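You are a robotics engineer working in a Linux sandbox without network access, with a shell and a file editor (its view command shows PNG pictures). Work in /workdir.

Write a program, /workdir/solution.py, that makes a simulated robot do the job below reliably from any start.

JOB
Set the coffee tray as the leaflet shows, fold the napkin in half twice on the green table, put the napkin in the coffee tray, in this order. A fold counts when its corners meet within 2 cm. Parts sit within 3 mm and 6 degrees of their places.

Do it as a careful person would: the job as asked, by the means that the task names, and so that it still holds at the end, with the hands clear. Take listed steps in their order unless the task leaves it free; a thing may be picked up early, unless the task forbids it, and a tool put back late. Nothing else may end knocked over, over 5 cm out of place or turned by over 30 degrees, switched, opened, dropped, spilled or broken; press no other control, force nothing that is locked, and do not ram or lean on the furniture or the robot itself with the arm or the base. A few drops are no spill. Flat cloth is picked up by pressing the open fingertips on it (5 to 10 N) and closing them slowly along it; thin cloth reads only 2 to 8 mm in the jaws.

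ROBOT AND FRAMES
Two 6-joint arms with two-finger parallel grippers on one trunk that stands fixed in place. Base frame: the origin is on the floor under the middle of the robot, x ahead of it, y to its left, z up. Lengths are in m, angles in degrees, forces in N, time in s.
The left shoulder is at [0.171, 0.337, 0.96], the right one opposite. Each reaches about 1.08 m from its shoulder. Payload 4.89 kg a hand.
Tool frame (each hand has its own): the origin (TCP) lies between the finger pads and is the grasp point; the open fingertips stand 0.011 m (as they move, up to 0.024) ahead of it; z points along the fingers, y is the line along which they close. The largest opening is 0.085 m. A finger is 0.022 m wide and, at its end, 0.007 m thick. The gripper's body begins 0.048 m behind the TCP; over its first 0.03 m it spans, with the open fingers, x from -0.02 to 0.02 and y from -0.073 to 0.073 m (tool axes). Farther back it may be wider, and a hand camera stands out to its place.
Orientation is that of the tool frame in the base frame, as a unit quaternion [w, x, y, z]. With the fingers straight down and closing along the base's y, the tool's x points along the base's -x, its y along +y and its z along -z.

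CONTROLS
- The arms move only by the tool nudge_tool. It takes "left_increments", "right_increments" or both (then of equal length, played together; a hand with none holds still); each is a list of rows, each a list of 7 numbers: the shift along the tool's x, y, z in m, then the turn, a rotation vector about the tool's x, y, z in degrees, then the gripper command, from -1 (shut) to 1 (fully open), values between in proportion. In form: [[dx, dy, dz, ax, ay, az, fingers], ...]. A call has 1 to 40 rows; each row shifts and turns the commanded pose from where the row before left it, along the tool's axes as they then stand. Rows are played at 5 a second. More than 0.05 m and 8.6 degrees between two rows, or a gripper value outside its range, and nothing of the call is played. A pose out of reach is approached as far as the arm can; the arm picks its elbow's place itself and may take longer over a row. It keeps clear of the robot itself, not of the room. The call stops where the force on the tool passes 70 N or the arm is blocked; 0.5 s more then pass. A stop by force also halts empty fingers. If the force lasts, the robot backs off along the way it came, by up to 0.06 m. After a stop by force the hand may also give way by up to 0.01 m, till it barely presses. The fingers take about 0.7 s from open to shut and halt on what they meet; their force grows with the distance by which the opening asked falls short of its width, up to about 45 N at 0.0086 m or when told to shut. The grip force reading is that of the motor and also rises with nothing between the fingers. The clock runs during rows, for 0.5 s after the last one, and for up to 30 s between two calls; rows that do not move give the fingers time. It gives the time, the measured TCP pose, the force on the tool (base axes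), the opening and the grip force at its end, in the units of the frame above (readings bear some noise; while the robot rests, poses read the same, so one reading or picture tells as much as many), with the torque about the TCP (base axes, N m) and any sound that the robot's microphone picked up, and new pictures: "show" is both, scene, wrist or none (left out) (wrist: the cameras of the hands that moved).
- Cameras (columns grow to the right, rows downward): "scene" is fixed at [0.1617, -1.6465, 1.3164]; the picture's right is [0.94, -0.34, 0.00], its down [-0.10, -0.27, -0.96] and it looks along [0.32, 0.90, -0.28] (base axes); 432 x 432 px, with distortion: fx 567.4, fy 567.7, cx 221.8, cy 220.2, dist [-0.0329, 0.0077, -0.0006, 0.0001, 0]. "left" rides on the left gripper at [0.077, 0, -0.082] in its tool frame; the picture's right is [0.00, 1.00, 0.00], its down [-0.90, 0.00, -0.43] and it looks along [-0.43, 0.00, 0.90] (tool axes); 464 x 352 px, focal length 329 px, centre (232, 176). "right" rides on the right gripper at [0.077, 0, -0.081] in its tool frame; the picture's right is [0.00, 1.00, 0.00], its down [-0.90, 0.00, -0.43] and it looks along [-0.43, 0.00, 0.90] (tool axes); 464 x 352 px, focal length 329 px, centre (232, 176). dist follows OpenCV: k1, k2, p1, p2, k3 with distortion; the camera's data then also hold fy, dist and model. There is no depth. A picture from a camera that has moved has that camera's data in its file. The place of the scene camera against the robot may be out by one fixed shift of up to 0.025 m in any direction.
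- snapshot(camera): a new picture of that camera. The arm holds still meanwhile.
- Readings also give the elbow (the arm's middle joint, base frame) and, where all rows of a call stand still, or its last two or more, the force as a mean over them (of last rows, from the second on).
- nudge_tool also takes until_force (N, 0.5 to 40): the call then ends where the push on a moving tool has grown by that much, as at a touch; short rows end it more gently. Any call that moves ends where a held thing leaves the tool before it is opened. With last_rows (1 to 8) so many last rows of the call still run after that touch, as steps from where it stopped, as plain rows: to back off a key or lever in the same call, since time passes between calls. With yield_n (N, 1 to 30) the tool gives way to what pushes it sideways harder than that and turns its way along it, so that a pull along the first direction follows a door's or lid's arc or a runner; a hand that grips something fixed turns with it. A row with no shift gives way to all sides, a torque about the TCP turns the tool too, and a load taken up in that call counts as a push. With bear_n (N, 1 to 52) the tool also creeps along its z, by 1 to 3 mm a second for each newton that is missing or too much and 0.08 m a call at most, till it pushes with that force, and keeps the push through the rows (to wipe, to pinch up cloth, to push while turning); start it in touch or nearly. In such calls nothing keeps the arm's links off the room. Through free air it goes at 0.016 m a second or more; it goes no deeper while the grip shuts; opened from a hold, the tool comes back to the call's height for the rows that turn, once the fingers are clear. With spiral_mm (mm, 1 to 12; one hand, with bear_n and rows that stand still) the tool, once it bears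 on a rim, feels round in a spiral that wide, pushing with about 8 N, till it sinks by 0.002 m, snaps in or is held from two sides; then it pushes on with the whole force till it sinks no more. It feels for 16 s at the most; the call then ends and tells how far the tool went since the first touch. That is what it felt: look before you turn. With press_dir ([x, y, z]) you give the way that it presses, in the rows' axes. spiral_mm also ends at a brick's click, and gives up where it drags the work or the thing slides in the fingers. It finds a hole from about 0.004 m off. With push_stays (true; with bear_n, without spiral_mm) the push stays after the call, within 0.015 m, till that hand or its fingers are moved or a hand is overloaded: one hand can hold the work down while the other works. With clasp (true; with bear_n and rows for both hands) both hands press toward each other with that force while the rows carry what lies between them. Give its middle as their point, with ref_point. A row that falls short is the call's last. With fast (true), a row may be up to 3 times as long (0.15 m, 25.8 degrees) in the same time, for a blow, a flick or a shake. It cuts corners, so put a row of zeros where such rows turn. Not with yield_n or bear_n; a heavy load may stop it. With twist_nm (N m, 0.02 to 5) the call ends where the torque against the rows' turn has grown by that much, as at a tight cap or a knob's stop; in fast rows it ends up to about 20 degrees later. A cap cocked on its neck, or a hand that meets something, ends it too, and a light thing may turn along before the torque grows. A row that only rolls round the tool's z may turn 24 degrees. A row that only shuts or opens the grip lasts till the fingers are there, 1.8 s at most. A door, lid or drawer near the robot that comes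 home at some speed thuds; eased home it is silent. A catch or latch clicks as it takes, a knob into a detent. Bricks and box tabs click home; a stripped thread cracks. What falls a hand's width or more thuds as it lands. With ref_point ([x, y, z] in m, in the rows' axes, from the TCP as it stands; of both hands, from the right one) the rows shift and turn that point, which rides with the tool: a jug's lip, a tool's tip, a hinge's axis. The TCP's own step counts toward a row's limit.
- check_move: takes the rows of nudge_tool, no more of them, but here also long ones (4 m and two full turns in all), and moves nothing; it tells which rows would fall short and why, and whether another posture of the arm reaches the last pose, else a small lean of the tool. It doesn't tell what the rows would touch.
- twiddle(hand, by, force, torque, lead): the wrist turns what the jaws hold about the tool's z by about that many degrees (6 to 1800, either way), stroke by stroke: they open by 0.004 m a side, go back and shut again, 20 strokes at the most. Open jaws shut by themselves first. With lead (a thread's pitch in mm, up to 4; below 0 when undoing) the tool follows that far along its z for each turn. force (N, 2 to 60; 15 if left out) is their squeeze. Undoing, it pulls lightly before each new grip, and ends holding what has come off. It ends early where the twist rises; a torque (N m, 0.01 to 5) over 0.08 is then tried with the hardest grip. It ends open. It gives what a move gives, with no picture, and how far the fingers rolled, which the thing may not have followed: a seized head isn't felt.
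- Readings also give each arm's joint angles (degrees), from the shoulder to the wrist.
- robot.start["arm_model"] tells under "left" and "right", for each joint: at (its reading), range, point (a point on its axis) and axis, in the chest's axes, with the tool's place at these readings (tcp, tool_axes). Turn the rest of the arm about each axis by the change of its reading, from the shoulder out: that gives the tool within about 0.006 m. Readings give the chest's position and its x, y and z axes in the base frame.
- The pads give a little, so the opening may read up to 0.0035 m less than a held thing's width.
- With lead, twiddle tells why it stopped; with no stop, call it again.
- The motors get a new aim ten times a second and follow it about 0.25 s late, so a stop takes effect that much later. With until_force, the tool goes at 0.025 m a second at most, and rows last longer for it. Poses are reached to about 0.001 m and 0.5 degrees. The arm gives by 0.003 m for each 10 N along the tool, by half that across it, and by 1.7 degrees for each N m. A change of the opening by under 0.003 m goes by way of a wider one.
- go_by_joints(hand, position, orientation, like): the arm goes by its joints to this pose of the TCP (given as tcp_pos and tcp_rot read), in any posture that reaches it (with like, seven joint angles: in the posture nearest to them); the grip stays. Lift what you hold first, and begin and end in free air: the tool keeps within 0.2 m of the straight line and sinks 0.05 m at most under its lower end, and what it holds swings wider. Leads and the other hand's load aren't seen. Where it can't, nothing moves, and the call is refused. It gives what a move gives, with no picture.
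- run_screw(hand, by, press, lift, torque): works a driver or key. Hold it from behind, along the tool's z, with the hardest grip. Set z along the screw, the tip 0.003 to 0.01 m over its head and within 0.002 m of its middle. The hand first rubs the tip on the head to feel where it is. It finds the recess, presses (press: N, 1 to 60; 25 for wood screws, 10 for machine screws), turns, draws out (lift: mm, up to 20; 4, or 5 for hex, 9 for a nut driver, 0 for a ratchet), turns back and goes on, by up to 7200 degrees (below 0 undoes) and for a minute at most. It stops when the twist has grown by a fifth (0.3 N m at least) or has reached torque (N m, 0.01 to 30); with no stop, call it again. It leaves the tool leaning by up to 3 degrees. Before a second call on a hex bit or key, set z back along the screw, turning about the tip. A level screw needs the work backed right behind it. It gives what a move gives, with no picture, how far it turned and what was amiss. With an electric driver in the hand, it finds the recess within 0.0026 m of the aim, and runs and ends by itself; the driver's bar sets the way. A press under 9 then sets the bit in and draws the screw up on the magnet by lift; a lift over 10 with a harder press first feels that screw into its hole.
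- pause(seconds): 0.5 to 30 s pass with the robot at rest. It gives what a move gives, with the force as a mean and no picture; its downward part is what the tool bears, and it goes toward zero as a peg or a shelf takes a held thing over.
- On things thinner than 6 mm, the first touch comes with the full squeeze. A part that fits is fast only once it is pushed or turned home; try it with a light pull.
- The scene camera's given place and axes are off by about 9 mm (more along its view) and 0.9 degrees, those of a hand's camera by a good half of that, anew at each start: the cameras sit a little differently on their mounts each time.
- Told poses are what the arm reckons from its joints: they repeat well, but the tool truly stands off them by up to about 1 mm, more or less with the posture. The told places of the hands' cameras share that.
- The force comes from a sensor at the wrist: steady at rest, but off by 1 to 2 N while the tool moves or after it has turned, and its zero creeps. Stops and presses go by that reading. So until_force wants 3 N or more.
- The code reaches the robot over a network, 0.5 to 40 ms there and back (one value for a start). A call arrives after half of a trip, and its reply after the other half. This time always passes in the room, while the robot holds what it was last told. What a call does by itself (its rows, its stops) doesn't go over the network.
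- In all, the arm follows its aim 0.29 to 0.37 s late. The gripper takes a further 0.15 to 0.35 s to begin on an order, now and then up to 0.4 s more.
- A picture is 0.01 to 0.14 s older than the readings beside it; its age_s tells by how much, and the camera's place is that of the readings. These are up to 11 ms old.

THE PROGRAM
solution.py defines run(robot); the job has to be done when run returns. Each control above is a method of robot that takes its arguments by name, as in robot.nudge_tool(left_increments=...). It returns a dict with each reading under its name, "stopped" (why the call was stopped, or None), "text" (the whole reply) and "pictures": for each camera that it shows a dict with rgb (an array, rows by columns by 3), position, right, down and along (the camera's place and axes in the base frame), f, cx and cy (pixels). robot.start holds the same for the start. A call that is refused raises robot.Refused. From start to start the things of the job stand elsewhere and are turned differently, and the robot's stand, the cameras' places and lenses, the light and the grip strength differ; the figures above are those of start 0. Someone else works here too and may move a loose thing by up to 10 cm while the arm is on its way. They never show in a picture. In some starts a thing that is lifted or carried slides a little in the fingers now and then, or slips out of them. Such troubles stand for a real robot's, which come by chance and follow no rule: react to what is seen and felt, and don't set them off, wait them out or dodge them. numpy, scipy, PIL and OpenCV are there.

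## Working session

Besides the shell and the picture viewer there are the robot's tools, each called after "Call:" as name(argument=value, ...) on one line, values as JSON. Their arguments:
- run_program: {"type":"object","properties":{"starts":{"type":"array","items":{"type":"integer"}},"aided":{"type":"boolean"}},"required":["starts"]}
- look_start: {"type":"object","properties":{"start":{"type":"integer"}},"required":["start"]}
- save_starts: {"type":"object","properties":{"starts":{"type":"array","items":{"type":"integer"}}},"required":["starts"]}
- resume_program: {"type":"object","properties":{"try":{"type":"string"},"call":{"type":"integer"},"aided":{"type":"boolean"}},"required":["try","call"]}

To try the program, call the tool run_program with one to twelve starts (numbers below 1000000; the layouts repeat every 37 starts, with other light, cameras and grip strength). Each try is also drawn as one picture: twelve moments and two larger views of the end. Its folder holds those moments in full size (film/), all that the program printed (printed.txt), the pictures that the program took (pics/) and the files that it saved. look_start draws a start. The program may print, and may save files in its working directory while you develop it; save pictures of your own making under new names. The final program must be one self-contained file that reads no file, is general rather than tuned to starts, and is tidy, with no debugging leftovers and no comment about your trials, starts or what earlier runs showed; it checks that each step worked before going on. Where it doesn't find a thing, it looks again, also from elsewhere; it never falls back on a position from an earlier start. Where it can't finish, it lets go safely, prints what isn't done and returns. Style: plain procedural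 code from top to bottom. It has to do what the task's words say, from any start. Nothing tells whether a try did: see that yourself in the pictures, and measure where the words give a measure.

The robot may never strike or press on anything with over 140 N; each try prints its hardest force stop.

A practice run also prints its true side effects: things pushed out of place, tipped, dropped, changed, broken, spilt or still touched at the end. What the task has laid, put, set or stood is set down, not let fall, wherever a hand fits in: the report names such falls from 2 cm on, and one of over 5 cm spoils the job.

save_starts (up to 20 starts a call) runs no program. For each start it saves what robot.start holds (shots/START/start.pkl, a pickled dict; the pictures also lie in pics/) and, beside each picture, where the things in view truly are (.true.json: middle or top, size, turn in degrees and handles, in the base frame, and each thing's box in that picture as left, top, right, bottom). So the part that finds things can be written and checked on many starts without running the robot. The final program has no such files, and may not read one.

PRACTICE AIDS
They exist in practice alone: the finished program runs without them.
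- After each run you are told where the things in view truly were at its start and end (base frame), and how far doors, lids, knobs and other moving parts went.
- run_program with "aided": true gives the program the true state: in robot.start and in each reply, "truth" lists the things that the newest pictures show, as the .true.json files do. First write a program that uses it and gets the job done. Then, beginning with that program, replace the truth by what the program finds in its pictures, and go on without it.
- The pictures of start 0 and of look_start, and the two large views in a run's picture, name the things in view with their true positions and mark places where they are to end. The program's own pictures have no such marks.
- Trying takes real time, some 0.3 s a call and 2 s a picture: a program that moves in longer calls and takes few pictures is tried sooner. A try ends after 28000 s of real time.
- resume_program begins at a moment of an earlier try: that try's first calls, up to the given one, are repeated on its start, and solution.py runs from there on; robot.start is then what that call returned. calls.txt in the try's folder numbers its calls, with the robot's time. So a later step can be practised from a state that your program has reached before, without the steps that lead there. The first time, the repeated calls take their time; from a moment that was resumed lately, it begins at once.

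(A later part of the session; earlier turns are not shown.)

```bash
cd /workdir && cat src/b_vision.py src/c_survey.py
```

```text
# ------------------------------------------------------------------ vision

def make_view(hand, picture):
    """A picture with its camera, its colours relative to the table's green and the fingers masked out."""
    rgb = picture["rgb"].astype(np.float32)
    logs = np.log(cv2.GaussianBlur(rgb, (0, 0), 0.6) + 4)
    tint = np.dstack([logs[..., 0] - logs[..., 1], logs[..., 2] - logs[..., 1], logs[..., 1]])
    few = tint[::4, ::4].reshape(-1, 3)
    few = few[(few[:, 0] < -0.08) & (few[:, 0] > -0.45) & (few[:, 1] < -0.02) & (few[:, 2] > 3.8)]
    if len(few) > 300 or hand not in state["green"]:
        state["green"][hand] = np.median(few, 0) if len(few) else np.array([-0.18, -0.15, 4.85])
    view = dict(hand=hand, rgb=rgb, tint=(tint - state["green"][hand]).astype(np.float32), f=picture["f"],
                centre=np.array([picture["cx"], picture["cy"]]), told_eye=np.array(picture["position"]),
                told_axes=np.column_stack([picture["right"], picture["down"], picture["along"]]))
    view = mounted(view, state["mount"][hand])
    position, rotation = pose(hand)
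    width = opening(hand)
    hidden = np.zeros(rgb.shape[:2], np.uint8)
    for side in (1, -1):
        finger = [(x * half, side * y, z) for x in (1, -1) for half, y, z in (
            (0.011, width / 2 - 0.001, tip_lead(width)), (0.011, width / 2 + 0.009, tip_lead(width)),
            (0.014, width / 2 + 0.022, tip_lead(width) - 0.04), (0.02, 0.07, -0.05), (0.011, width / 2 - 0.001, -0.04))]
        outline = cv2.convexHull(to_pixels(view, position + finger @ rotation.T).astype(np.int32))
        cv2.fillConvexPoly(hidden, outline, 1)
    view["free"] = 1 - cv2.dilate(hidden, np.ones((7, 7), np.uint8)).astype(np.float32)
    return view


def look(hand):
    reply = state["robot"].snapshot(camera=hand)
    dbg_picture(hand, reply)  #DBG
    return make_view(hand, reply["pictures"][hand])


def mounted(view, mount):
    """The view with its camera shifted and turned on its mount."""
    return dict(view, eye=view["told_eye"] + view["told_axes"] @ mount[:3],
                axes=view["told_axes"] @ Rotation.from_rotvec(mount[3:]).as_matrix())


def to_pixels(view, points):
    local = (np.asarray(points, float) - view["eye"]) @ view["axes"]
    return local[..., :2] / np.maximum(local[..., 2:], 0.01) * view["f"] + view["centre"]


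def to_plane(view, pixels, z):
    flat = (np.asarray(pixels, float) - view["centre"]) / view["f"]
    rays = np.concatenate([flat, np.ones_like(flat[..., :1])], -1) @ view["axes"].T
    return view["eye"] + rays * (z - view["eye"][2]) / np.minimum(rays[..., 2:], -0.01)


def sample(view, image, points):
    """The image's values at a two-dimensional array of points in the room; zero outside the picture."""
    pixels = to_pixels(view, points).astype(np.float32)
    return cv2.remap(image, pixels[..., 0], pixels[..., 1], cv2.INTER_LINEAR)


def grid(centre, half, z, cell):
    steps = np.arange(-half, half + cell / 2, cell)
    x, y = np.meshgrid(centre[0] + steps, centre[1] + steps, indexing="ij")
    return np.dstack([x, y, np.full_like(x, z)])


def ramp(values, low, high):
    return np.clip((values - low) / (high - low), 0, 1)


def colour(view, name):
    """How much each pixel has of a colour, from 0 to 1."""
    red, blue, light = np.moveaxis(view["tint"], 2, 0)
    if name == "green":
        share = ramp(red, 0.16, 0.06) * ramp(abs(blue), 0.2, 0.1)
    elif name == "white":
        share = ramp(red, 0.06, 0.16) * ramp(red, 0.42, 0.32) * ramp(abs(blue - 0.12), 0.2, 0.12) * ramp(light, -2.0, -1.6)
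    elif name == "clay":
        share = ramp(red + 0.4 * blue, 0.40, 0.56) * ramp(blue, 0.06, -0.02)
    elif name == "blue":
        share = ramp(blue - 0.3 * red, 0.16, 0.32)
    elif name == "wood":
        share = ramp(red, 0.2, 0.35) * ramp(blue, -0.03, -0.13)
    else:
        share = ramp(red, 0.72, 0.88) * ramp(blue, -0.08, 0.0)
    return (share * view["free"]).astype(np.float32)


def edge_shifts(view, image, points, normals, reach):
    """How far along each normal the image falls most steeply, by how much, and whether that is in view.

    In an image of several channels any change counts as a fall.
    """
    steps = np.linspace(-reach, reach, 25)
    across = points[:, None] + normals[:, None] * steps[:, None]
    fall = -np.diff(sample(view, image, across), axis=1)
    fall = norm(fall, 2) if fall.ndim == 3 else np.maximum(fall, 0)
    fall = cv2.GaussianBlur(fall, (7, 1), 1.2)
    peak = np.maximum(fall - 0.7 * fall.max(1, keepdims=True), 0)
    peak *= abs(np.arange(24) - fall.argmax(1)[:, None]) <= 4
    shifts = peak @ (steps[1:] + steps[:-1]) / 2 / (peak.sum(1) + 1e-9)
    return shifts, fall.max(1), sample(view, view["free"], across).min(1) > 0.9


def robust_fit(rows, values, weights, scale):
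    """Least squares that lets go of values which disagree by much more than `scale`."""
    trust = weights
    for widen in (6, 3, 1.5, 1, 1):
        fit = np.linalg.solve(rows.T @ (rows * trust[:, None]) + 0.05 * np.eye(rows.shape[1]), rows.T @ (values * trust))
        trust = weights / (1 + ((values - rows @ fit) / (scale * widen)) ** 2) ** 2
    return fit


def calibrate(views, centre):
    """Find how the camera sits on its mount: the napkin's pattern must agree between the views."""
    plan = grid(centre, 0.15, CLOTH_Z, 0.001)
    mount = np.zeros(6)
    for reach in (14, 6, 3):
        placed = [mounted(view, mount) for view in views]
        flats = [sample(view, view["tint"][..., 0] * view["free"], plan) for view in placed]
        pairs = []
        for i in range(len(views)):
            for j in range(min(i, 1) if reach > 10 else i):
                here, there = [], []
                for row in range(35, 270, 25):
                    for column in range(35, 270, 25):
                        patch = flats[i][row - 20:row + 21, column - 20:column + 21]
                        if patch.std() < 0.1 or patch.min() < 0.08:
                            continue
                        window = flats[j][row - 20 - reach:row + 21 + reach, column - 20 - reach:column + 21 + reach]
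                        match = cv2.matchTemplate(window, patch, cv2.TM_CCOEFF_NORMED)
                        a, b = np.unravel_index(match.argmax(), match.shape)
                        if match[a, b] < 0.93 or min(a, b) == 0 or max(a, b) == 2 * reach:
                            continue
                        shift = [k - reach + 0.5 * (m[0] - m[2]) / (m[0] - 2 * m[1] + m[2])
                                 for k, m in ((a, match[a - 1:a + 2, b]), (b, match[a, b - 1:b + 2]))]
                        here.append(plan[row, column])
                        there.append(plan[row, column] + at_height(shift, 0) * 0.001)
                if here:
                    pairs.append((i, j, to_pixels(placed[i], here), to_pixels(placed[j], there)))

        def misfit(trial):
            tried = [mounted(view, trial) for view in views]
            gaps = [(to_plane(tried[i], a, CLOTH_Z) - to_plane(tried[j], b, CLOTH_Z))[:, :2].ravel() * 1000
                    for i, j, a, b in pairs]
            return np.concatenate(gaps + [trial * [100, 100, 100, 50, 50, 50]])

        result = least_squares(misfit, mount, loss="cauchy", f_scale=1.5 if reach > 10 else 0.5, x_scale=0.001)
        mount = result.x
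    dbg("calibrated", len(result.fun), np.median(abs(result.fun)), mount[:3] * 1000, np.degrees(mount[3:]))  #DBG
    return mount if len(result.fun) > 150 and np.median(abs(result.fun)) < 0.5 else None


def rim_strength(view, kind, feet):
    """For each of some feet, how well the picture's edges run along the rims of a part that stands there."""
    height, radius = PARTS[kind]["height"], PARTS[kind]["mouth"]
    rims = [(height, radius), (0.007, PART_RADIUS) if kind == "lid" else (height, radius - 0.003)]
    points = feet[:, None] + np.concatenate([EZ * z + size * RING for z, size in rims])
    image = np.log(cv2.GaussianBlur(view["rgb"], (0, 0), 0.8) + 12)
    reach = np.tile(RING, (2, 1)) * (0.0004 + norm(feet.mean(0) - view["eye"]) / view["f"])
    across, along = (norm(sample(view, image, points + step) - sample(view, image, points - step), 2)
                     for step in (reach, np.cross(EZ, reach)))
    seen = np.minimum(sample(view, view["free"], points + reach), sample(view, view["free"], points - reach)) > 0.99
    strength = np.tanh(np.maximum(across - along, 0) / 0.25) * seen
    facing = np.tile(RING, (2, 1)) @ direction(heading(view["eye"] - feet.mean(0))) > 0.7
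    return np.sqrt(strength.sum(1) / (seen.sum(1) + 30) * strength[:, facing].mean(1))


def top_colour(view, kind, feet):
    """For each of some feet, how much of a part's colour lies where its top would be."""
    part = PARTS[kind]
    radii = {"lid": [0.018], "beaker": [0.022, 0.014]}.get(kind, [part["mouth"] - 0.002])
    ring = EZ * (0.01 if kind == "lid" else part["height"]) + np.concatenate([size * RING[::4] for size in radii])
    share = cv2.dilate(colour(view, part["colour"]), np.ones((3, 3), np.uint8))
    return np.concatenate([sample(view, share, some[:, None] + ring).mean(1)
                           for some in np.array_split(feet, len(feet) // 20000 + 1)])


def locate(view, kind, near, half):
    """Find an upright part about a place by its rims; give its foot and how clear it is."""
    for half, cell in ((half, 0.0015), (0.0015, 0.0003)):
        feet = grid(near, half, near[2], cell).reshape(-1, 3)
        clear = rim_strength(view, kind, feet) * np.sqrt(top_colour(view, kind, feet))
        near = feet[clear.argmax()]
    return near, clear.max() * (1.25 if kind == "lid" else 1)


def is_hollow(view, top):
    """Whether a round clay top at this place is dark inside, as the open pot is and the lid is not."""
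    inside = top + np.array([0.011, 0.014, 0.017])[:, None, None] * RING
    return np.percentile(sample(view, view["tint"][..., 2], inside), 25) < -0.75


def find_parts(view, kinds):
    """The parts that stand upright in a view, best first, as (clearness, kind, foot)."""
    feet = on_ground(grid(to_plane(view, view["centre"], TABLE_Z), 0.33, TABLE_Z, 0.003).reshape(-1, 3))
    feet = feet[(feet[:, 0] > state["edge"]) & (feet[:, 0] < state["edge"] + 0.55)]
    found = []
    for kind in set(kinds):
        share = top_colour(view, kind, feet)
        likely = feet[np.argsort(-share)[:min(4000, (share > 0.6).sum())]]
        strength = rim_strength(view, kind, likely) if len(likely) else []
        for _ in range(8):
            if max(strength, default=0) < 0.15:
                break
            foot, clear = locate(view, kind, likely[strength.argmax()], 0.003)
            strength[norm((likely - foot)[:, :2], 1) < 0.03] = 0
            top = foot + EZ * (0.008 if kind == "lid" else 0.045)
            likeness = PARTS[kind]["colour"] != "clay" or is_hollow(view, top) == (kind == "sugar pot")
            if clear > 0.45 and likeness and not is_placed(foot):
                found.append((clear, kind, foot))
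    return distinct(found)


def is_placed(foot):
    return any(norm((foot - in_tray(place, z))[:2]) < 0.03 and foot[2] < z + 0.03 for _, place, z in state["placed"])


def distinct(found):
    kept = []
    for clear, kind, foot in sorted(found, key=lambda entry: -entry[0]):
        if all(norm((foot - other)[:2]) > 0.04 for _, _, other in kept):
            kept.append((clear, kind, foot))
    return kept


def mosaic(views, name, plan):
    """The share of a colour at each point of a plan, over the views that see the point, and how many do."""
    seen = sum(sample(view, view["free"], plan) for view in views)
    return sum(sample(view, colour(view, name), plan) for view in views) / np.maximum(seen, 0.5), seen


def fallen_spots(views, kind, tops):
    """Places that show a patch of a part's colour which no known part accounts for, the likeliest first."""
    plan = grid([state["edge"], 0.0], 0.9, TABLE_Z + 0.03, 0.004)
    share = mosaic(views, PARTS[kind]["colour"], plan)[0]
    patch = cv2.GaussianBlur(share, (0, 0), 2.5) - 0.7 * cv2.blur(share, (30, 30))
    patch[abs(plan[..., 0] - state["edge"] - 0.2) > 0.2] = 0
    patch[norm(plan[..., None, :2] - tops[:, :2], 3).min(2) < 0.04] = 0
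    peaks = (patch > 0.45) & (patch == cv2.dilate(patch, np.ones((21, 21), np.uint8)))
    return plan[peaks][np.argsort(-patch[peaks])]


def outline_fit(view, kind, middles, axes, reach):
    """For each of some poses, how well the outline of a part in that pose bounds the part's colour."""
    height = PARTS[kind]["height"]
    heights, radii = np.transpose(CARAFE_OUTLINE if kind == "carafe" else [(0, 0.024), (height, 0.024)])
    middles, axes = middles[:, None], axes[:, None]
    toward = unit(view["eye"] - middles)
    across = unit(np.cross(axes, toward))
    facing = (axes * toward).sum(2, keepdims=True)
    levels = np.linspace(0.08, 0.92, 7)[:, None] * height
    cos, sin = RING[2:36:4, :1], RING[2:36:4, 1:2]
    points, normals = [], []
    for side, radius in ((1, radii[-1]), (-1, radii[0])):
        points.append(middles + axes * (levels - height / 2) + side * across * np.interp(levels, heights, radii))
        normals.append(np.repeat(side * across, len(levels), 1))
        outward = side * np.sign(facing) * np.cross(axes, across)
        points.append(middles + side * axes * height / 2 + radius * (cos * across + sin * outward))
        normals.append(unit(cos * across * abs(facing) + sin * side * np.cross(toward, across)))
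    points, normals = np.concatenate(points, 1), np.concatenate(normals, 1)
    image = np.dstack([view["tint"], colour(view, PARTS[kind]["colour"])])
    inner, outer = (sample(view, image, points + side * reach * normals) for side in (-1, 1))
    edge = inner[..., 3] * (np.tanh(norm((inner - outer)[..., :3], 2) / 0.3) + 1 - outer[..., 3]) / 2
    return edge.mean(1) * sample(view, image, (points + middles) / 2)[..., 3].mean(1)


def mouth_vote(view, kind, middle, axis):
    """How much a view speaks for this axis pointing to a part's mouth, which is darker inside than at its rim."""
    toward = unit(view["eye"] - middle)
    across = unit(np.cross(axis, toward))
    ring = (RING[:, :1] * across + RING[:, 1:2] * np.cross(across, axis))[abs(RING[:, 0]) > 0.6]
    end = middle + np.sign(axis @ toward) * axis * PARTS[kind]["height"] / 2
    light = sample(view, view["tint"][..., 2], end + np.arange(0.012, 0.0255, 0.001)[:, None, None] * ring)
    darker = np.median(light[8:].max(0) - light[:7].min(0))
    return (axis @ toward) ** 3 * (darker - (0.2 if kind == "beaker" else 0.5))


def fit_fallen(views, kind, near):
    """Find a part that lies or leans about a place; give its middle, its axis and how clear it is."""
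    random = np.random.default_rng(0)
    axes = unit(random.normal(size=(20000, 3)) * [1, 1, 0])
    axes[::2] = unit(axes[::2] + EZ * random.uniform(0, 3, (10000, 1)))
    middles = near + random.normal(0, 0.012, axes.shape)
    middles[:, 2] = TABLE_Z + 0.003 + PART_RADIUS * norm(axes[:, :2], 1) + PARTS[kind]["height"] / 2 * axes[:, 2]
    for spread in 0.78 ** np.arange(10):
        clear = np.mean([outline_fit(view, kind, middles, axes, max(0.003 * spread, 0.0012)) for view in views], 0)
        best = np.tile(np.argsort(-clear)[:150], 20)
        middle, axis = middles[best[0]], axes[best[0]]
        middles = middles[best] + random.normal(0, 0.004 * spread, (len(best), 3))
        axes = unit(axes[best] + random.normal(0, 0.2 * spread, (len(best), 3)))
    if kind != "carafe" and axis[2] < 0.5 and sum(mouth_vote(view, kind, middle, axis) for view in views) < 0:
        axis = -axis
    return middle, unit(at_height(axis, 0)) if abs(axis[2]) < 0.2 else axis, clear.max()


def largest_patch(mask):
    count, labels, sizes, _ = cv2.connectedComponentsWithStats(mask.astype(np.uint8))
    return labels == 1 + sizes[1:, cv2.CC_STAT_AREA].argmax() if count > 1 else labels > 0


def box_around(points):
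    """Middle, turn (within 45 degrees of straight) and sides of the smallest box round some points."""
    middle, sides, angle = cv2.minAreaRect(points[:, :2].astype(np.float32))
    quarters = round(angle / 90)
    return np.array(middle), angle - 90 * quarters, np.roll(sides, quarters)


def find_tray(views):
    """The tray's place and turn, or None."""
    plan = grid([0.9, -0.25], 0.5, TRAY_TOP_Z, 0.004)
    wood = cv2.morphologyEx(mosaic(views, "wood", plan)[0], cv2.MORPH_OPEN, np.ones((3, 3), np.uint8))
    points = plan[largest_patch(wood > 0.5)]
    if len(points) < 1500:
        return None
    middle, yaw, sides = box_around(points)
    return np.array([*middle, yaw]) if abs(sides - 2 * TRAY_HALF).max() < 0.03 else None


def fit_tray(views, tray, first_reach=0.008):
    """Draw the tray's rim and pockets onto the pictures; give its pose and the share of the rim that fits."""
    along = np.linspace(-0.92, 0.92, 40)[:, None]
    sides = [(normal * TRAY_HALF + along * normal[::-1] * TRAY_HALF, np.tile(normal, (40, 1)))
             for normal in np.array([[1.0, 0], [-1, 0], [0, 1], [0, -1]])]
    ring = RING[::2, :2]
    pockets = [(place + POCKET_RADIUS * ring, ring) for _, place, z in LEAFLET if z == TRAY_FLOOR_Z]
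    places, outward = (np.pad(np.concatenate(part), ((0, 0), (0, 1))) for part in zip(*sides, *pockets))
    on_rim = np.arange(len(places)) < 160
    for reach in (first_reach, first_reach / 2, 0.004, 0.003):
        rows, values, weights, counted = [], [], [], []
        for view in views:
            arms, normals = places @ turn(EZ, tray[2]).T, outward @ turn(EZ, tray[2]).T
            points = arms + at_height(tray, TRAY_TOP_Z)
            points[on_rim & (((view["eye"] - points) * normals).sum(1) > 0), 2] = TABLE_Z
            shifts, fall, seen = edge_shifts(view, view["rgb"], points, normals, reach)
            if reach > 0.004:
                shifts, fall, seen = edge_shifts(view, colour(view, "wood"), points, normals, reach)
                fall = fall * 30 * on_rim
            rows.append(np.column_stack([normals[:, :2], np.cross(arms, normals)[:, 2] / 0.14]))
            values.append(shifts)
            weights.append(seen * ramp(fall, 0.6, 2.0))
            counted.append(seen & on_rim)
        rows, values, weights, counted = (np.concatenate(part) for part in (rows, values, weights, counted))
        step = robust_fit(rows, values, weights, max(reach / 5, 0.0006))
        tray = tray + step * [1, 1, np.degrees(1 / 0.14)]
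    good = counted & (weights > 0.5) & (abs(values - rows @ step) < 0.0015)
    return tray, good.sum() / max(counted.sum(), 60)


def find_table_edge(views, near_y):
    """Where the green table begins in x, about this y, or None."""
    xs = np.arange(0.4, 0.95, 0.002)
    plan = np.dstack(np.broadcast_arrays(xs[None], near_y + np.linspace(-0.2, 0.2, 41)[:, None], TABLE_Z))
    green, seen = mosaic(views, "green", plan)
    rises = (green[:, 6:] > 0.8) & (green[:, :-6] < 0.2) & (seen[:, :-6] > 0.5) & (np.cumsum(green, 1)[:, :-6] < 2)
    if rises.any(1).sum() < 8:
        return None
    points = plan[:, 0].copy()
    points[:, 0] = np.median(xs[rises.argmax(1)][rises.any(1)]) + 0.004
    fits = [edge_shifts(view, view["rgb"], points, np.tile(EX, (41, 1)), 0.008) for view in views]
    return points[0, 0] + np.median(np.concatenate([shifts[seen] for shifts, _, seen in fits]))


# ------------------------------------------------------------------ survey

def look_at(hand, target, distance, yaw=0.0, tilt=-10.0):
    """Look at a point from this distance, leaning the hand further out where the arm needs it."""
    for lean in np.arange(tilt, 40, 5.0):
        rotation = downward(yaw, lean)
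        position = target - rotation @ (distance * CAMERA_ALONG + CAMERA_PLACE)
        position[2] = max(position[2], TRAVEL_Z)
        if stretch(hand, position, rotation) < REACH - 0.01:
            break
    while stretch(hand, position, rotation) > REACH - 0.01:
        position = position - 0.01 * direction(from_shoulder(hand, position))
    move({hand: way_to(hand, position, rotation, OPEN)}, step=0.048, swing=8.4, hold=1)
    return look(hand)


def cloth_mask(views, plan):
    """Where a plan shows the checked cloth."""
    cell = plan[1, 0, 0] - plan[0, 0, 0]
    red, seen = mosaic(views, "red", plan)
    bare = mosaic(views, "green", plan)[0] + mosaic(views, "wood", plan)[0]
    near = cv2.dilate((red > 0.5).astype(np.uint8), np.ones((2 * int(0.021 / cell) + 1,) * 2, np.uint8))
    mask = (near > 0) & (bare < 0.5) & (seen > 0.5)
    return largest_patch(cv2.morphologyEx(mask.astype(np.uint8), cv2.MORPH_OPEN, np.ones((3, 3), np.uint8)))


def napkin_box(views):
    """Middle, turn and sides of the napkin, or None."""
    plan = grid([0.85, 0.0], 0.5, CLOTH_Z, 0.003)
    points = plan[cloth_mask(views, plan)]
    return box_around(points) if len(points) > 1000 else None


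def survey_table():
    """Find the tray, the napkin and the table's edge, and calibrate both cameras over the napkin."""
    park("left")
    views = []
    for count, (x, y) in enumerate([(0.8, -0.3), (0.8, 0.0), (0.95, -0.15), (0.8, -0.55), (0.8, 0.2), (0.65, -0.15)]):
        views.append(look_at("right", np.array([x, y, TABLE_Z]), 0.5, tilt=-5))
        tray, box = find_tray(views), napkin_box(views)
        if count and tray is not None and box is not None and min(box[2]) > NAPKIN - 0.02:
            break
    else:
        raise RuntimeError("the tray and the spread napkin were not both found")
    middle = at_height(box[0], CLOTH_Z)
    for hand in ("right", "left"):
        park(OTHER[hand])
        seen = []
        for shift in (0.0, 0.04, -0.04):
            for yaw, tilt, distance, aside in ((0, -10, 0.36, 0), (-60, -10, 0.3, 0), (0, -20, 0.24, 0.05),
                                               (60, -10, 0.3, 0), (90, -10, 0.3, 0), (0, 0, 0.3, -0.1)):
                target = middle + [shift - 0.05, SIDE[hand] * (0.02 - aside), 0]
                seen.append(look_at(hand, target, distance, SIDE[hand] * yaw, tilt))
            mount = calibrate(seen[-6:], middle)
            if mount is not None:
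                break
        else:
            raise RuntimeError(f"the {hand} camera could not be calibrated")
        state["mount"][hand] = mount
    views = [mounted(view, state["mount"][view["hand"]]) for view in views + seen]
    state["tray"] = fit_tray(views[:2], tray, 0.02)[0]
    state["napkin"] = napkin_box(views)
    state["edge"] = find_table_edge(views, middle[1])
    dbg("survey", state["tray"], state["napkin"], state["edge"])  #DBG
    if state["edge"] is None:
        raise RuntimeError("the table's edge was not found")


def survey_parts():
    """Look over the table until all parts that are not yet in the tray are found; stand up those that have fallen."""
    wanted = [kind for kind, _, _ in LEAFLET[len(state["placed"]):]]
    left_of_napkin = state["napkin"][0][1] + NAPKIN / 2
    found, views = [], []
    spots = [("left", 0.2, 0.12, 0), ("left", 0.2, 0.36, 0), ("left", 0.36, 0.25, 0), ("left", 0.12, 0.25, 30),
             ("left", 0.2, -0.1, -30), ("left", 0.25, 0.55, 0), ("right", 0.2, -0.2, 0), ("right", 0.2, -0.45, 0)]
    for hand, ahead, aside, yaw in spots:
        park(OTHER[hand])
        views.append(look_at(hand, np.array([state["edge"] + ahead, left_of_napkin + aside, TABLE_Z]), 0.42, yaw, -5))
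        found += find_parts(views[-1], wanted)
        state["loose"], missing = [], list(wanted)
        for clear, kind, foot in distinct(found):
            if clear > CLEAR and kind in missing:
                state["loose"].append(dict(kind=kind, foot=foot))
                missing.remove(kind)
        if len(views) > 1 and not missing:
            break
    dbg_parts(state["loose"])  #DBG
    for kind in missing:
        part = dict(kind=kind)
        if recover_fallen(part, views):
            state["loose"].append(part)


def is_known(foot, but=None):
    return any(norm((foot - part["foot"])[:2]) < 0.02 for part in state["loose"] if part is not but)


def find_again(hand, part, spot):
    """Look for a part that has slipped out of the fingers or been moved; failing that, forget where all parts were."""
    views = []
    for yaw in (0, 45):
        views.append(look_at(hand, at_height(spot, TABLE_Z), 0.36, SIDE[hand] * -yaw))
        for clear, _, foot in find_parts(views[-1], [part["kind"]]):
            if clear > CLEAR and not is_known(foot, part):
                dbg("RES found again", part["kind"], clear, foot)  #DBG
                part["foot"] = foot
                return
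    if not recover_fallen(part, views):
        state["loose"] = []
```

```bash
cd /workdir && cat src/d_parts.py src/d_right.py
```

```text
# ------------------------------------------------------------ the coffee set

def obstacles(but=None):
    """Rows of x, y and top height for the parts that stand about."""
    feet = [(part["kind"], part["foot"]) for part in state["loose"] if part is not but]
    feet += [(kind, in_tray(place, z)) for kind, place, z in state["placed"]]
    return np.array([foot + EZ * PARTS[kind]["height"] for kind, foot in feet] + [[9, 9, 0]])


def hand_points(width):
    """Points on the outside of the fingers, the gripper's body and its camera, in the tool frame."""
    points = [(x, side * (width / 2 + 0.007 + 0.024 * depth ** 0.7), tip_lead(width) * (1 - depth) - 0.048 * depth)
              for x in (-0.012, 0, 0.012) for side in (1, -1) for depth in np.linspace(0, 1, 6)]
    points += [(x, y, -0.05) for x in (-0.02, 0.02) for y in np.linspace(-0.07, 0.07, 7)]
    points += [(x, y, -0.08) for x in (-0.04, 0.04) for y in (-0.04, 0, 0.04)]
    points += [(x, y, z) for x, z in ((0.05, -0.075), (0.075, -0.065), (0.1, -0.06), (0.112, -0.09))
               for y in (-0.025, 0, 0.025)]
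    return np.array(points)


def clearance(position, rotation, width, tops):
    points = (position + hand_points(width) @ rotation.T)[:, None]
    beside = norm(points[..., :2] - tops[:, :2], 2) - PART_RADIUS
    above = points[..., 2] - tops[:, 2]
    return np.where(above > 0, np.hypot(np.maximum(beside, 0), above), beside).min()


def hold_position(kind, foot, rotation):
    """Where the TCP is when the hand holds a part that stands on this foot."""
    part = PARTS[kind]
    lean = np.hypot(*rotation[:2, 2])
    return foot + EZ * (part["hold"] + 0.008 * lean) - rotation[:, 2] * (tip_lead(part["width"]) - part["past"])


def plan_hold(hand, kind, foot, tilts, tops, play_room=0.024):
    """The best way to have the hand round a part, as (merit, yaw, tilt), or None."""
    outward = from_shoulder(hand, foot)
    plans = []
    for tilt in tilts:
        for swing in range(-90, 91, 10):
            rotation = downward(outward + swing, tilt)
            position = hold_position(kind, foot, rotation)
            if stretch(hand, position, rotation) < REACH:
                room = clearance(position, rotation, PARTS[kind]["width"] + play_room, tops)
                if room > 0.003:
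                    plans.append((min(room, 0.018) - 0.0003 * tilt - 0.00004 * abs(swing), outward + swing, tilt))
    return max(plans, default=None)


def plan_pick(hand, part):
    tilts = (0, 7, 14, 21) if hand == "right" else (0, 7, 14, 21, 28, 35, 42)
    return plan_hold(hand, part["kind"], part["foot"], tilts, obstacles(part))


def pick(hand, part):
    """Take a part from where it stands; give the hand's tilt, or None where it is not held."""
    kind, width = part["kind"], PARTS[part["kind"]]["width"]
    park(OTHER[hand])
    for _ in range(4):
        plan = plan_pick(hand, part)
        if plan is None:
            return None
        rotation = downward(*plan[1:])
        above = hold_position(kind, part["foot"], rotation) + EZ * 0.09
        move({hand: way_to(hand, above, rotation, OPEN)}, hold=1)
        view = look(hand)
        foot, clear = locate(view, kind, part["foot"], 0.015)
        if clear < 0.55:
            dbg("RES not there", kind, clear, foot, part["foot"])  #DBG
            find_again(hand, part, part["foot"])
            return None
        if any(sure > 0.75 and not is_known(other) for sure, _, other in find_parts(view, PARTS)):
            dbg("RES stranger", find_parts(view, PARTS))  #DBG
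            state["loose"] = []
            return None
        shift, part["foot"] = norm(foot - part["foot"]), foot
        if shift < 0.005:
            break
    dbg_found(hand, part, clear, plan)  #DBG
    position = hold_position(kind, part["foot"], rotation)
    move({hand: [(position + EZ * 0.07, None, width + 0.024)]}, step=0.02)
    if not try_move({hand: [(position, None, None)]}, step=0.01, hold=1, until_force=8):
        move({hand: [(None, None, width - 0.011)]}, rows=5, hold=2)
        dbg_held(hand, "gripped")  #DBG
        if abs(opening(hand) + 0.0007 - width) < 0.004:
            return plan[2]
    let_go(hand, width)
    find_again(hand, part, part["foot"])
    return None


def let_go(hand, width):
    move({hand: [(None, None, width + 0.014)]}, rows=3, hold=2)
    move({hand: [(pose(hand)[0] + EZ * 0.045, None, None)]}, step=0.012)
    move({hand: [(at_height(pose(hand)[0], max(TRAVEL_Z, pose(hand)[0][2])), None, OPEN)]})


def held_foot(hand, kind):
    position, rotation = pose(hand)
    return position - hold_position(kind, np.zeros(3), rotation)


def set_down(hand, part):
    """Lower the held part until it stands, and let go."""
    foot = on_ground(held_foot(hand, part["kind"]))
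    position = hold_position(part["kind"], foot, pose(hand)[1])
    try_move({hand: [(position - EZ * 0.004, None, None)]}, step=0.005, until_force=4)
    dbg_held(hand, "set down")  #DBG
    let_go(hand, PARTS[part["kind"]]["width"])
    part["foot"] = foot


def slide_in_fingers(view, kind):
    """How far the held part has slid down in the fingers."""
    slides = np.arange(-0.003, 0.034, 0.0005)
    strength = rim_strength(view, kind, held_foot(view["hand"], kind) - slides[:, None] * EZ)
    slide = slides[strength.argmax()]
    return slide if strength.max() > 0.28 and slide > (0.006 if kind == "lid" else 0.003) else 0.0


def low_way(hand, part, end, rotation):
    """The (foot, rotation) pairs that take the held part to a place: low, and round or over what stands about."""
    kind, start, tops = part["kind"], part["foot"], obstacles(part)
    across = direction(heading(end - start) + 90)
    ways = []
    for share, aside in [(0.5, 0)] + [(share, aside) for share in (0.1, 0.3) for aside in (-0.1, -0.05, 0.05, 0.1)]:
        via = start + share * (end - start) + aside * across
        first, second = norm(via - start), norm(end - via)
        count = int((first + second) / 0.02) + 8
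        gone = np.linspace(0, first + second, count + 1)
        feet = np.column_stack([np.interp(gone, [0, first, first + second], axis) for axis in zip(start, via, end)])
        aims = [pose(hand)[1]] + [aim for _, aim, _ in line((start, pose(hand)[1], 0), (end, rotation, 0), count)]
        for foot, aim in zip(feet, aims):
            under = [TRAY_TOP_Z if off_tray(foot) < 0.04 else TABLE_Z, *tops[norm(tops[:, :2] - foot[:2], 1) < 0.062, 2]]
            foot[2] = max(under) + 0.016 if kind == "lid" else max(TRAY_TOP_Z, *under) + 0.024
            while clearance(hold_position(kind, foot, aim), aim, PARTS[kind]["width"], tops) < 0.006:
                foot[2] += 0.01
        feet[:, 2] = (feet[:, 2] - 1.5 * np.maximum(abs(gone - gone[:, None]) - 0.02, 0)).max(1)
        span = max(stretch(hand, hold_position(kind, foot, aim), aim) for foot, aim in zip(feet, aims))
        if not aside or span < REACH and via[0] > state["edge"] + 0.05:
            ways.append((gone[-1] * (feet[:, 2].mean() - TABLE_Z + 0.03), list(zip(feet, aims))))
    return min(ways, key=lambda way: way[0])[1]


def carry(hand, part, foot, rotation):
    """Bring the held part over a place; give how far it has slid in the fingers, or None where it did not arrive.

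    A part that has slid far is set down to be taken anew; one that has slipped out is looked for.
    """
    kind, width = part["kind"], PARTS[part["kind"]]["width"]
    way = low_way(hand, part, foot, rotation)
    before_tray = max(1, sum(off_tray(foot) > 0.04 for foot, _ in way))
    slide = 0.0
    for leg in (way[:1], way[1:before_tray], way[before_tray:]):
        if not leg:
            continue
        stops = [(hold_position(kind, foot + EZ * slide, aim), aim, None) for foot, aim in leg]
        stopped = try_move({hand: stops}, step=0.012 if kind in ("lid", "carafe") else 0.022, hold=1)
        here = held_foot(hand, kind)
        if opening(hand) < width - 0.005:
            dbg("RES LOST", kind, here, stopped)  #DBG
            let_go(hand, width)
            find_again(hand, part, here)
            return None
        slide = slide_in_fingers(look(hand), kind)
        dbg_held(hand, "carried %.1f" % (slide * 1000), new=False)  #DBG
        free = norm(obstacles(part)[:, :2] - here[:2], 1).min() > 0.06 and off_tray(here) > 0.03
        if stopped or slide > 0.012 and free:
            dbg("RES SLID", kind, stopped)  #DBG
            set_down(hand, part)
            return None
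    return slide


def relay_spot(part, tilt):
    """A bare spot beside the napkin where the left hand can set a part down and the right hand can take it."""
    middle, yaw, sides = state["napkin"]
    tops = obstacles(part)
    spots = []
    for x in state["edge"] + np.arange(0.04, 0.3, 0.015):
        for y in middle[1] + np.arange(0.16, 0.42, 0.015):
            foot = np.array([x, y, TABLE_Z])
            if outside(foot, middle, yaw, sides / 2) > 0.036 and norm(tops[:, :2] - foot[:2], 1).min() > 0.066:
                spots.append((norm(foot - SHOULDER["right"]), x, y))
    plans = []
    for _, x, y in sorted(spots)[:40]:
        foot = np.array([x, y, TABLE_Z])
        take = plan_hold("right", part["kind"], foot, (0, 7, 14, 21), tops)
        give = take and plan_hold("left", part["kind"], foot, (tilt,), tops, 0.014)
        if give:
            plans.append((take[0] + min(give[0] + 0.0003 * tilt, 0.012), x, y, give[1]))
            if plans[-1][0] > 0.027:
                break
    return max(plans, default=None)


def hand_over(part):
    """Move a part that the right hand cannot reach to where it can."""
    plan = plan_pick("left", part)
    if plan is None or relay_spot(part, plan[2]) is None:
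        raise RuntimeError(f"the {part['kind']} cannot be reached")
    tilt = pick("left", part)
    if tilt is None:
        return
    _, x, y, yaw = relay_spot(part, tilt)
    if carry("left", part, np.array([x, y, TABLE_Z]), downward(yaw, tilt)) is not None:
        set_down("left", part)


def look_at_tray():
    """Look at the tray, which shifts easily, and note where it stands."""
    view = look_at("right", in_tray((0, 0.02), TRAY_TOP_Z), 0.36)
    tray, fit = fit_tray([view], state["tray"])
    if fit < 0.83:
        views = [view, look_at("right", in_tray((0, 0), TRAY_TOP_Z), 0.52, tilt=-5)]
        tray = find_tray(views)
        if tray is None:
            raise RuntimeError("the tray was not found again")
        tray = fit_tray(views, tray, 0.02)[0]
    dbg("tray", tray, fit)  #DBG
    state["tray"] = tray
    return view


def press_home(part, foot):
    """Press a part into its place with the fingertips; give by how much it still stands too high."""
    kind, width = part["kind"], PARTS[part["kind"]]["press"]
    tops = obstacles(part)
    rotation = downward(*plan_hold("right", kind, foot, (0, 7, 14, 21), tops[norm(tops[:, :2] - foot[:2], 1) > 0.02], 0)[1:])
    position = tips_at(foot + EZ * PARTS[kind]["height"], rotation, width)
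    move({"right": way_to("right", position + EZ * 0.022, rotation, width)}, hold=1)
    try_move({"right": [(position - EZ * 0.006, None, None)]}, step=0.003, until_force=12)
    high = pose("right")[0][2] - position[2]
    dbg("RES press", kind, round(high * 1000, 1), state["reply"]["right_ft_force"], state["reply"]["stopped"])  #DBG
    move({"right": [(position + EZ * 0.04, None, None)]}, step=0.015)
    return high


def seat(part, place, z):
    """Take a part with the right hand and set it into its place; tell whether it sits there."""
    kind = part["kind"]
    tilt = pick("right", part)
    if tilt is None:
        return False
    foot = in_tray(place, z)
    tops = obstacles(part)
    plan = plan_hold("right", kind, foot, (tilt,), tops[norm(tops[:, :2] - foot[:2], 1) > 0.02], 0.014)
    rotation = downward(plan[1], tilt)
    slide = carry("right", part, foot, rotation)
    if slide is None:
        return False
    position = hold_position(kind, foot + EZ * slide, rotation)
    try_move({"right": [(position - EZ * 0.004, None, None)]}, step=0.005, until_force=4)
    short = pose("right")[0][2] - position[2]
    dbg("RES insert", kind, round(short * 1000, 1), state["reply"]["right_ft_force"])  #DBG
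    if short > 0.002:
        try_move({"right": [(None, None, None)]}, rows=5, bear_n=8, spiral_mm=4, press_dir=(-rotation[2]).tolist())
        dbg("RES spiral", kind, round((pose("right")[0][2] - position[2]) * 1000, 1), state["reply"]["stopped"])  #DBG
    dbg_held("right", "seated", foot)  #DBG
    let_go("right", PARTS[kind]["width"])
    view = look_at_tray()
    part["foot"] = in_tray(place, z)
    dbg_seated(view, kind, foot)  #DBG
    if short > 0.0012 or slide:
        high = press_home(part, part["foot"])
        view = look_at_tray()
        dbg_seated(view, kind, foot)  #DBG
        part["foot"] = in_tray(place, z + max(high, 0))
    seen, clear = locate(view, kind, part["foot"], 0.008)
    dbg("RES check", kind, round(clear, 2), _mm(seen - part["foot"]))  #DBG
    if clear < 0.4:
        find_again("right", part, foot)
        return False
    return part["foot"][2] < z + 0.0025


def set_tray():
    for kind, place, z in LEAFLET:
        for _ in range(10):
            if not any(part["kind"] == kind for part in state["loose"]):
                survey_parts()
            parts = [part for part in state["loose"] if part["kind"] == kind]
            if not parts:
                raise RuntimeError(f"no {kind} was found standing on the table")
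            part = min(parts, key=lambda part: norm(part["foot"] - SHOULDER["right"]))
            if off_tray(part["foot"]) < 0.04 and right_if_leaning(part, part["foot"], 12):
                continue
            if plan_pick("right", part) is None:
                hand_over(part)
            elif seat(part, place, z):
                state["placed"].append((kind, place, z))
                state["loose"] = [other for other in state["loose"] if other is not part]
                break
        else:
            raise RuntimeError(f"the {kind} could not be set in its place")


# ------------------------------------------------------- a part that fell over

def plan_righting(hand, kind, middle, axis, tops):
    """Holds on a part that lies or leans: their merit, the hand's pose, and its tilt once the part is upright."""
    part = PARTS[kind]
    lean = np.degrees(np.arccos(axis[2]))
    hold = middle + axis * (part["hold"] - part["height"] / 2)
    plans = []
    for side, tilt, roll, skew, past in product((1, -1), range(-25, 26, 5), (0, -10, 10, -20, 20), (0, -12, 12), (0.012, 0.004)):
        rotation = turn(axis, roll) @ downward(heading(side * axis) + skew, tilt)
        lead = tip_lead(part["width"]) - past
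        position, after = hold - rotation[:, 2] * lead, tilt + side * lean
        twist = yaw_of(hand, position, rotation) - arm_heading(hand, position, rotation)
        if -25 < after < 96 and abs(twist) < 168 and stretch(hand, position + EZ * 0.05, rotation) < REACH:
            points = position + hand_points(part["width"] + 0.022) @ rotation.T
            over_ground = points[:, 2] - np.where(off_tray(points) < 0.004, TRAY_TOP_Z, TABLE_Z)
            room = min(clearance(position, rotation, part["width"] + 0.022, tops), over_ground.min() + 0.002, 0.01)
            if room > 0.002 and stretch(hand, position, rotation) < REACH:
                merit = room + past - 0.0002 * (abs(roll) + 2 * abs(skew)) - 0.00005 * (abs(tilt) + abs(after))
                plans.append(dict(merit=merit - 0.01 * norm(middle - SHOULDER[hand]), hand=hand, position=position,
                                  rotation=rotation, lead=lead, tilt=after))
    return plans


def stand_up(part, middle, axis):
    """Take a fallen part across its body and stand it up by the table's edge, where the hand has room to lie level."""
    kind, width = part["kind"], PARTS[part["kind"]]["width"]
    tops = obstacles(part)
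    plans = [plan for hand in SIDE for plan in plan_righting(hand, kind, middle, axis, tops)]
    if not plans:
        raise RuntimeError(f"the fallen {kind} cannot be reached")
    plan = max(plans, key=lambda plan: plan["merit"])
    dbg("RES righting", {k: v for k, v in plan.items() if k != "rotation"})  #DBG
    hand = plan["hand"]
    feet = [np.array([state["edge"] + 0.042, SIDE[hand] * y, TABLE_Z]) for y in np.arange(-0.06, 0.6, 0.01)]
    feet = [foot for foot in feet if off_tray(foot) > 0.06 and norm((tops - foot)[:, :2], 1).min() > 0.085]
    if not feet:
        raise RuntimeError(f"there is no room to stand the {kind} up")
    foot = min(feet, key=lambda foot: norm(foot - middle))
    park(OTHER[hand])
    move({hand: way_to(hand, plan["position"] + EZ * 0.06, plan["rotation"], width + 0.022)}, hold=1)
    if not try_move({hand: [(plan["position"], None, None)]}, step=0.01, hold=1, until_force=8):
        move({hand: [(None, None, width - 0.011)]}, rows=5, hold=2)
    dbg_held(hand, "fallen gripped")  #DBG
    if abs(opening(hand) - width) < 0.004:
        passed = norm(tops[:, None, :2] - np.linspace(middle, foot, 30)[:, :2], 2).min(1) < 0.1
        stops = [(foot + EZ * (PARTS[kind]["hold"] + 0.025) - rotation[:, 2] * plan["lead"], rotation, None)
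                 for rotation in (downward(0, min(plan["tilt"], 10)), downward(0, plan["tilt"]))]
        way = way_to(hand, *stops[0], over=max([TRAY_TOP_Z, *tops[passed, 2]]) + 0.055) + stops[1:]
        if not try_move({hand: way}, step=0.015, swing=6, hold=1):
            try_move({hand: [(stops[1][0] - EZ * 0.033, None, None)]}, step=0.005, until_force=4)
            middle = foot
        else:
            middle = pose(hand)[0]
        dbg_held(hand, "stood up")  #DBG
    let_go(hand, width)
    move({hand: [(None, downward(yaw_of(hand, *pose(hand))), None)]})
    part["foot"] = on_ground(middle)


def right_if_leaning(part, spot, least_lean):
    """Look closely at a place; if the part lies or leans there, stand it up and tell so."""
    kind = part["kind"]
    if kind == "lid":
        return False
    hand = min(SIDE, key=lambda hand: norm(spot - SHOULDER[hand]))
    park(OTHER[hand])
    target = at_height(spot, TABLE_Z + 0.03)
    close = [look_at(hand, target, 0.26, from_shoulder(hand, spot) + swing, 10) for swing in (-70, 0, 70)]
    middle, axis, clear = fit_fallen(close, kind, target)
    dbg("RES fallen", kind, spot, middle, axis, clear)  #DBG
    if clear < (0.43 if kind == "beaker" else 0.33) or is_known(middle, part) or is_placed(middle - axis * 0.03):
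        return False
    if np.degrees(np.arccos(axis[2])) < least_lean:
        return False
    stand_up(part, middle, axis)
    return True


def recover_fallen(part, views):
    """Try the places where the views suggest that a part has fallen over; tell whether it was found."""
    return any(right_if_leaning(part, spot, 0) for spot in fallen_spots(views, part["kind"], obstacles(part))[:3])
```

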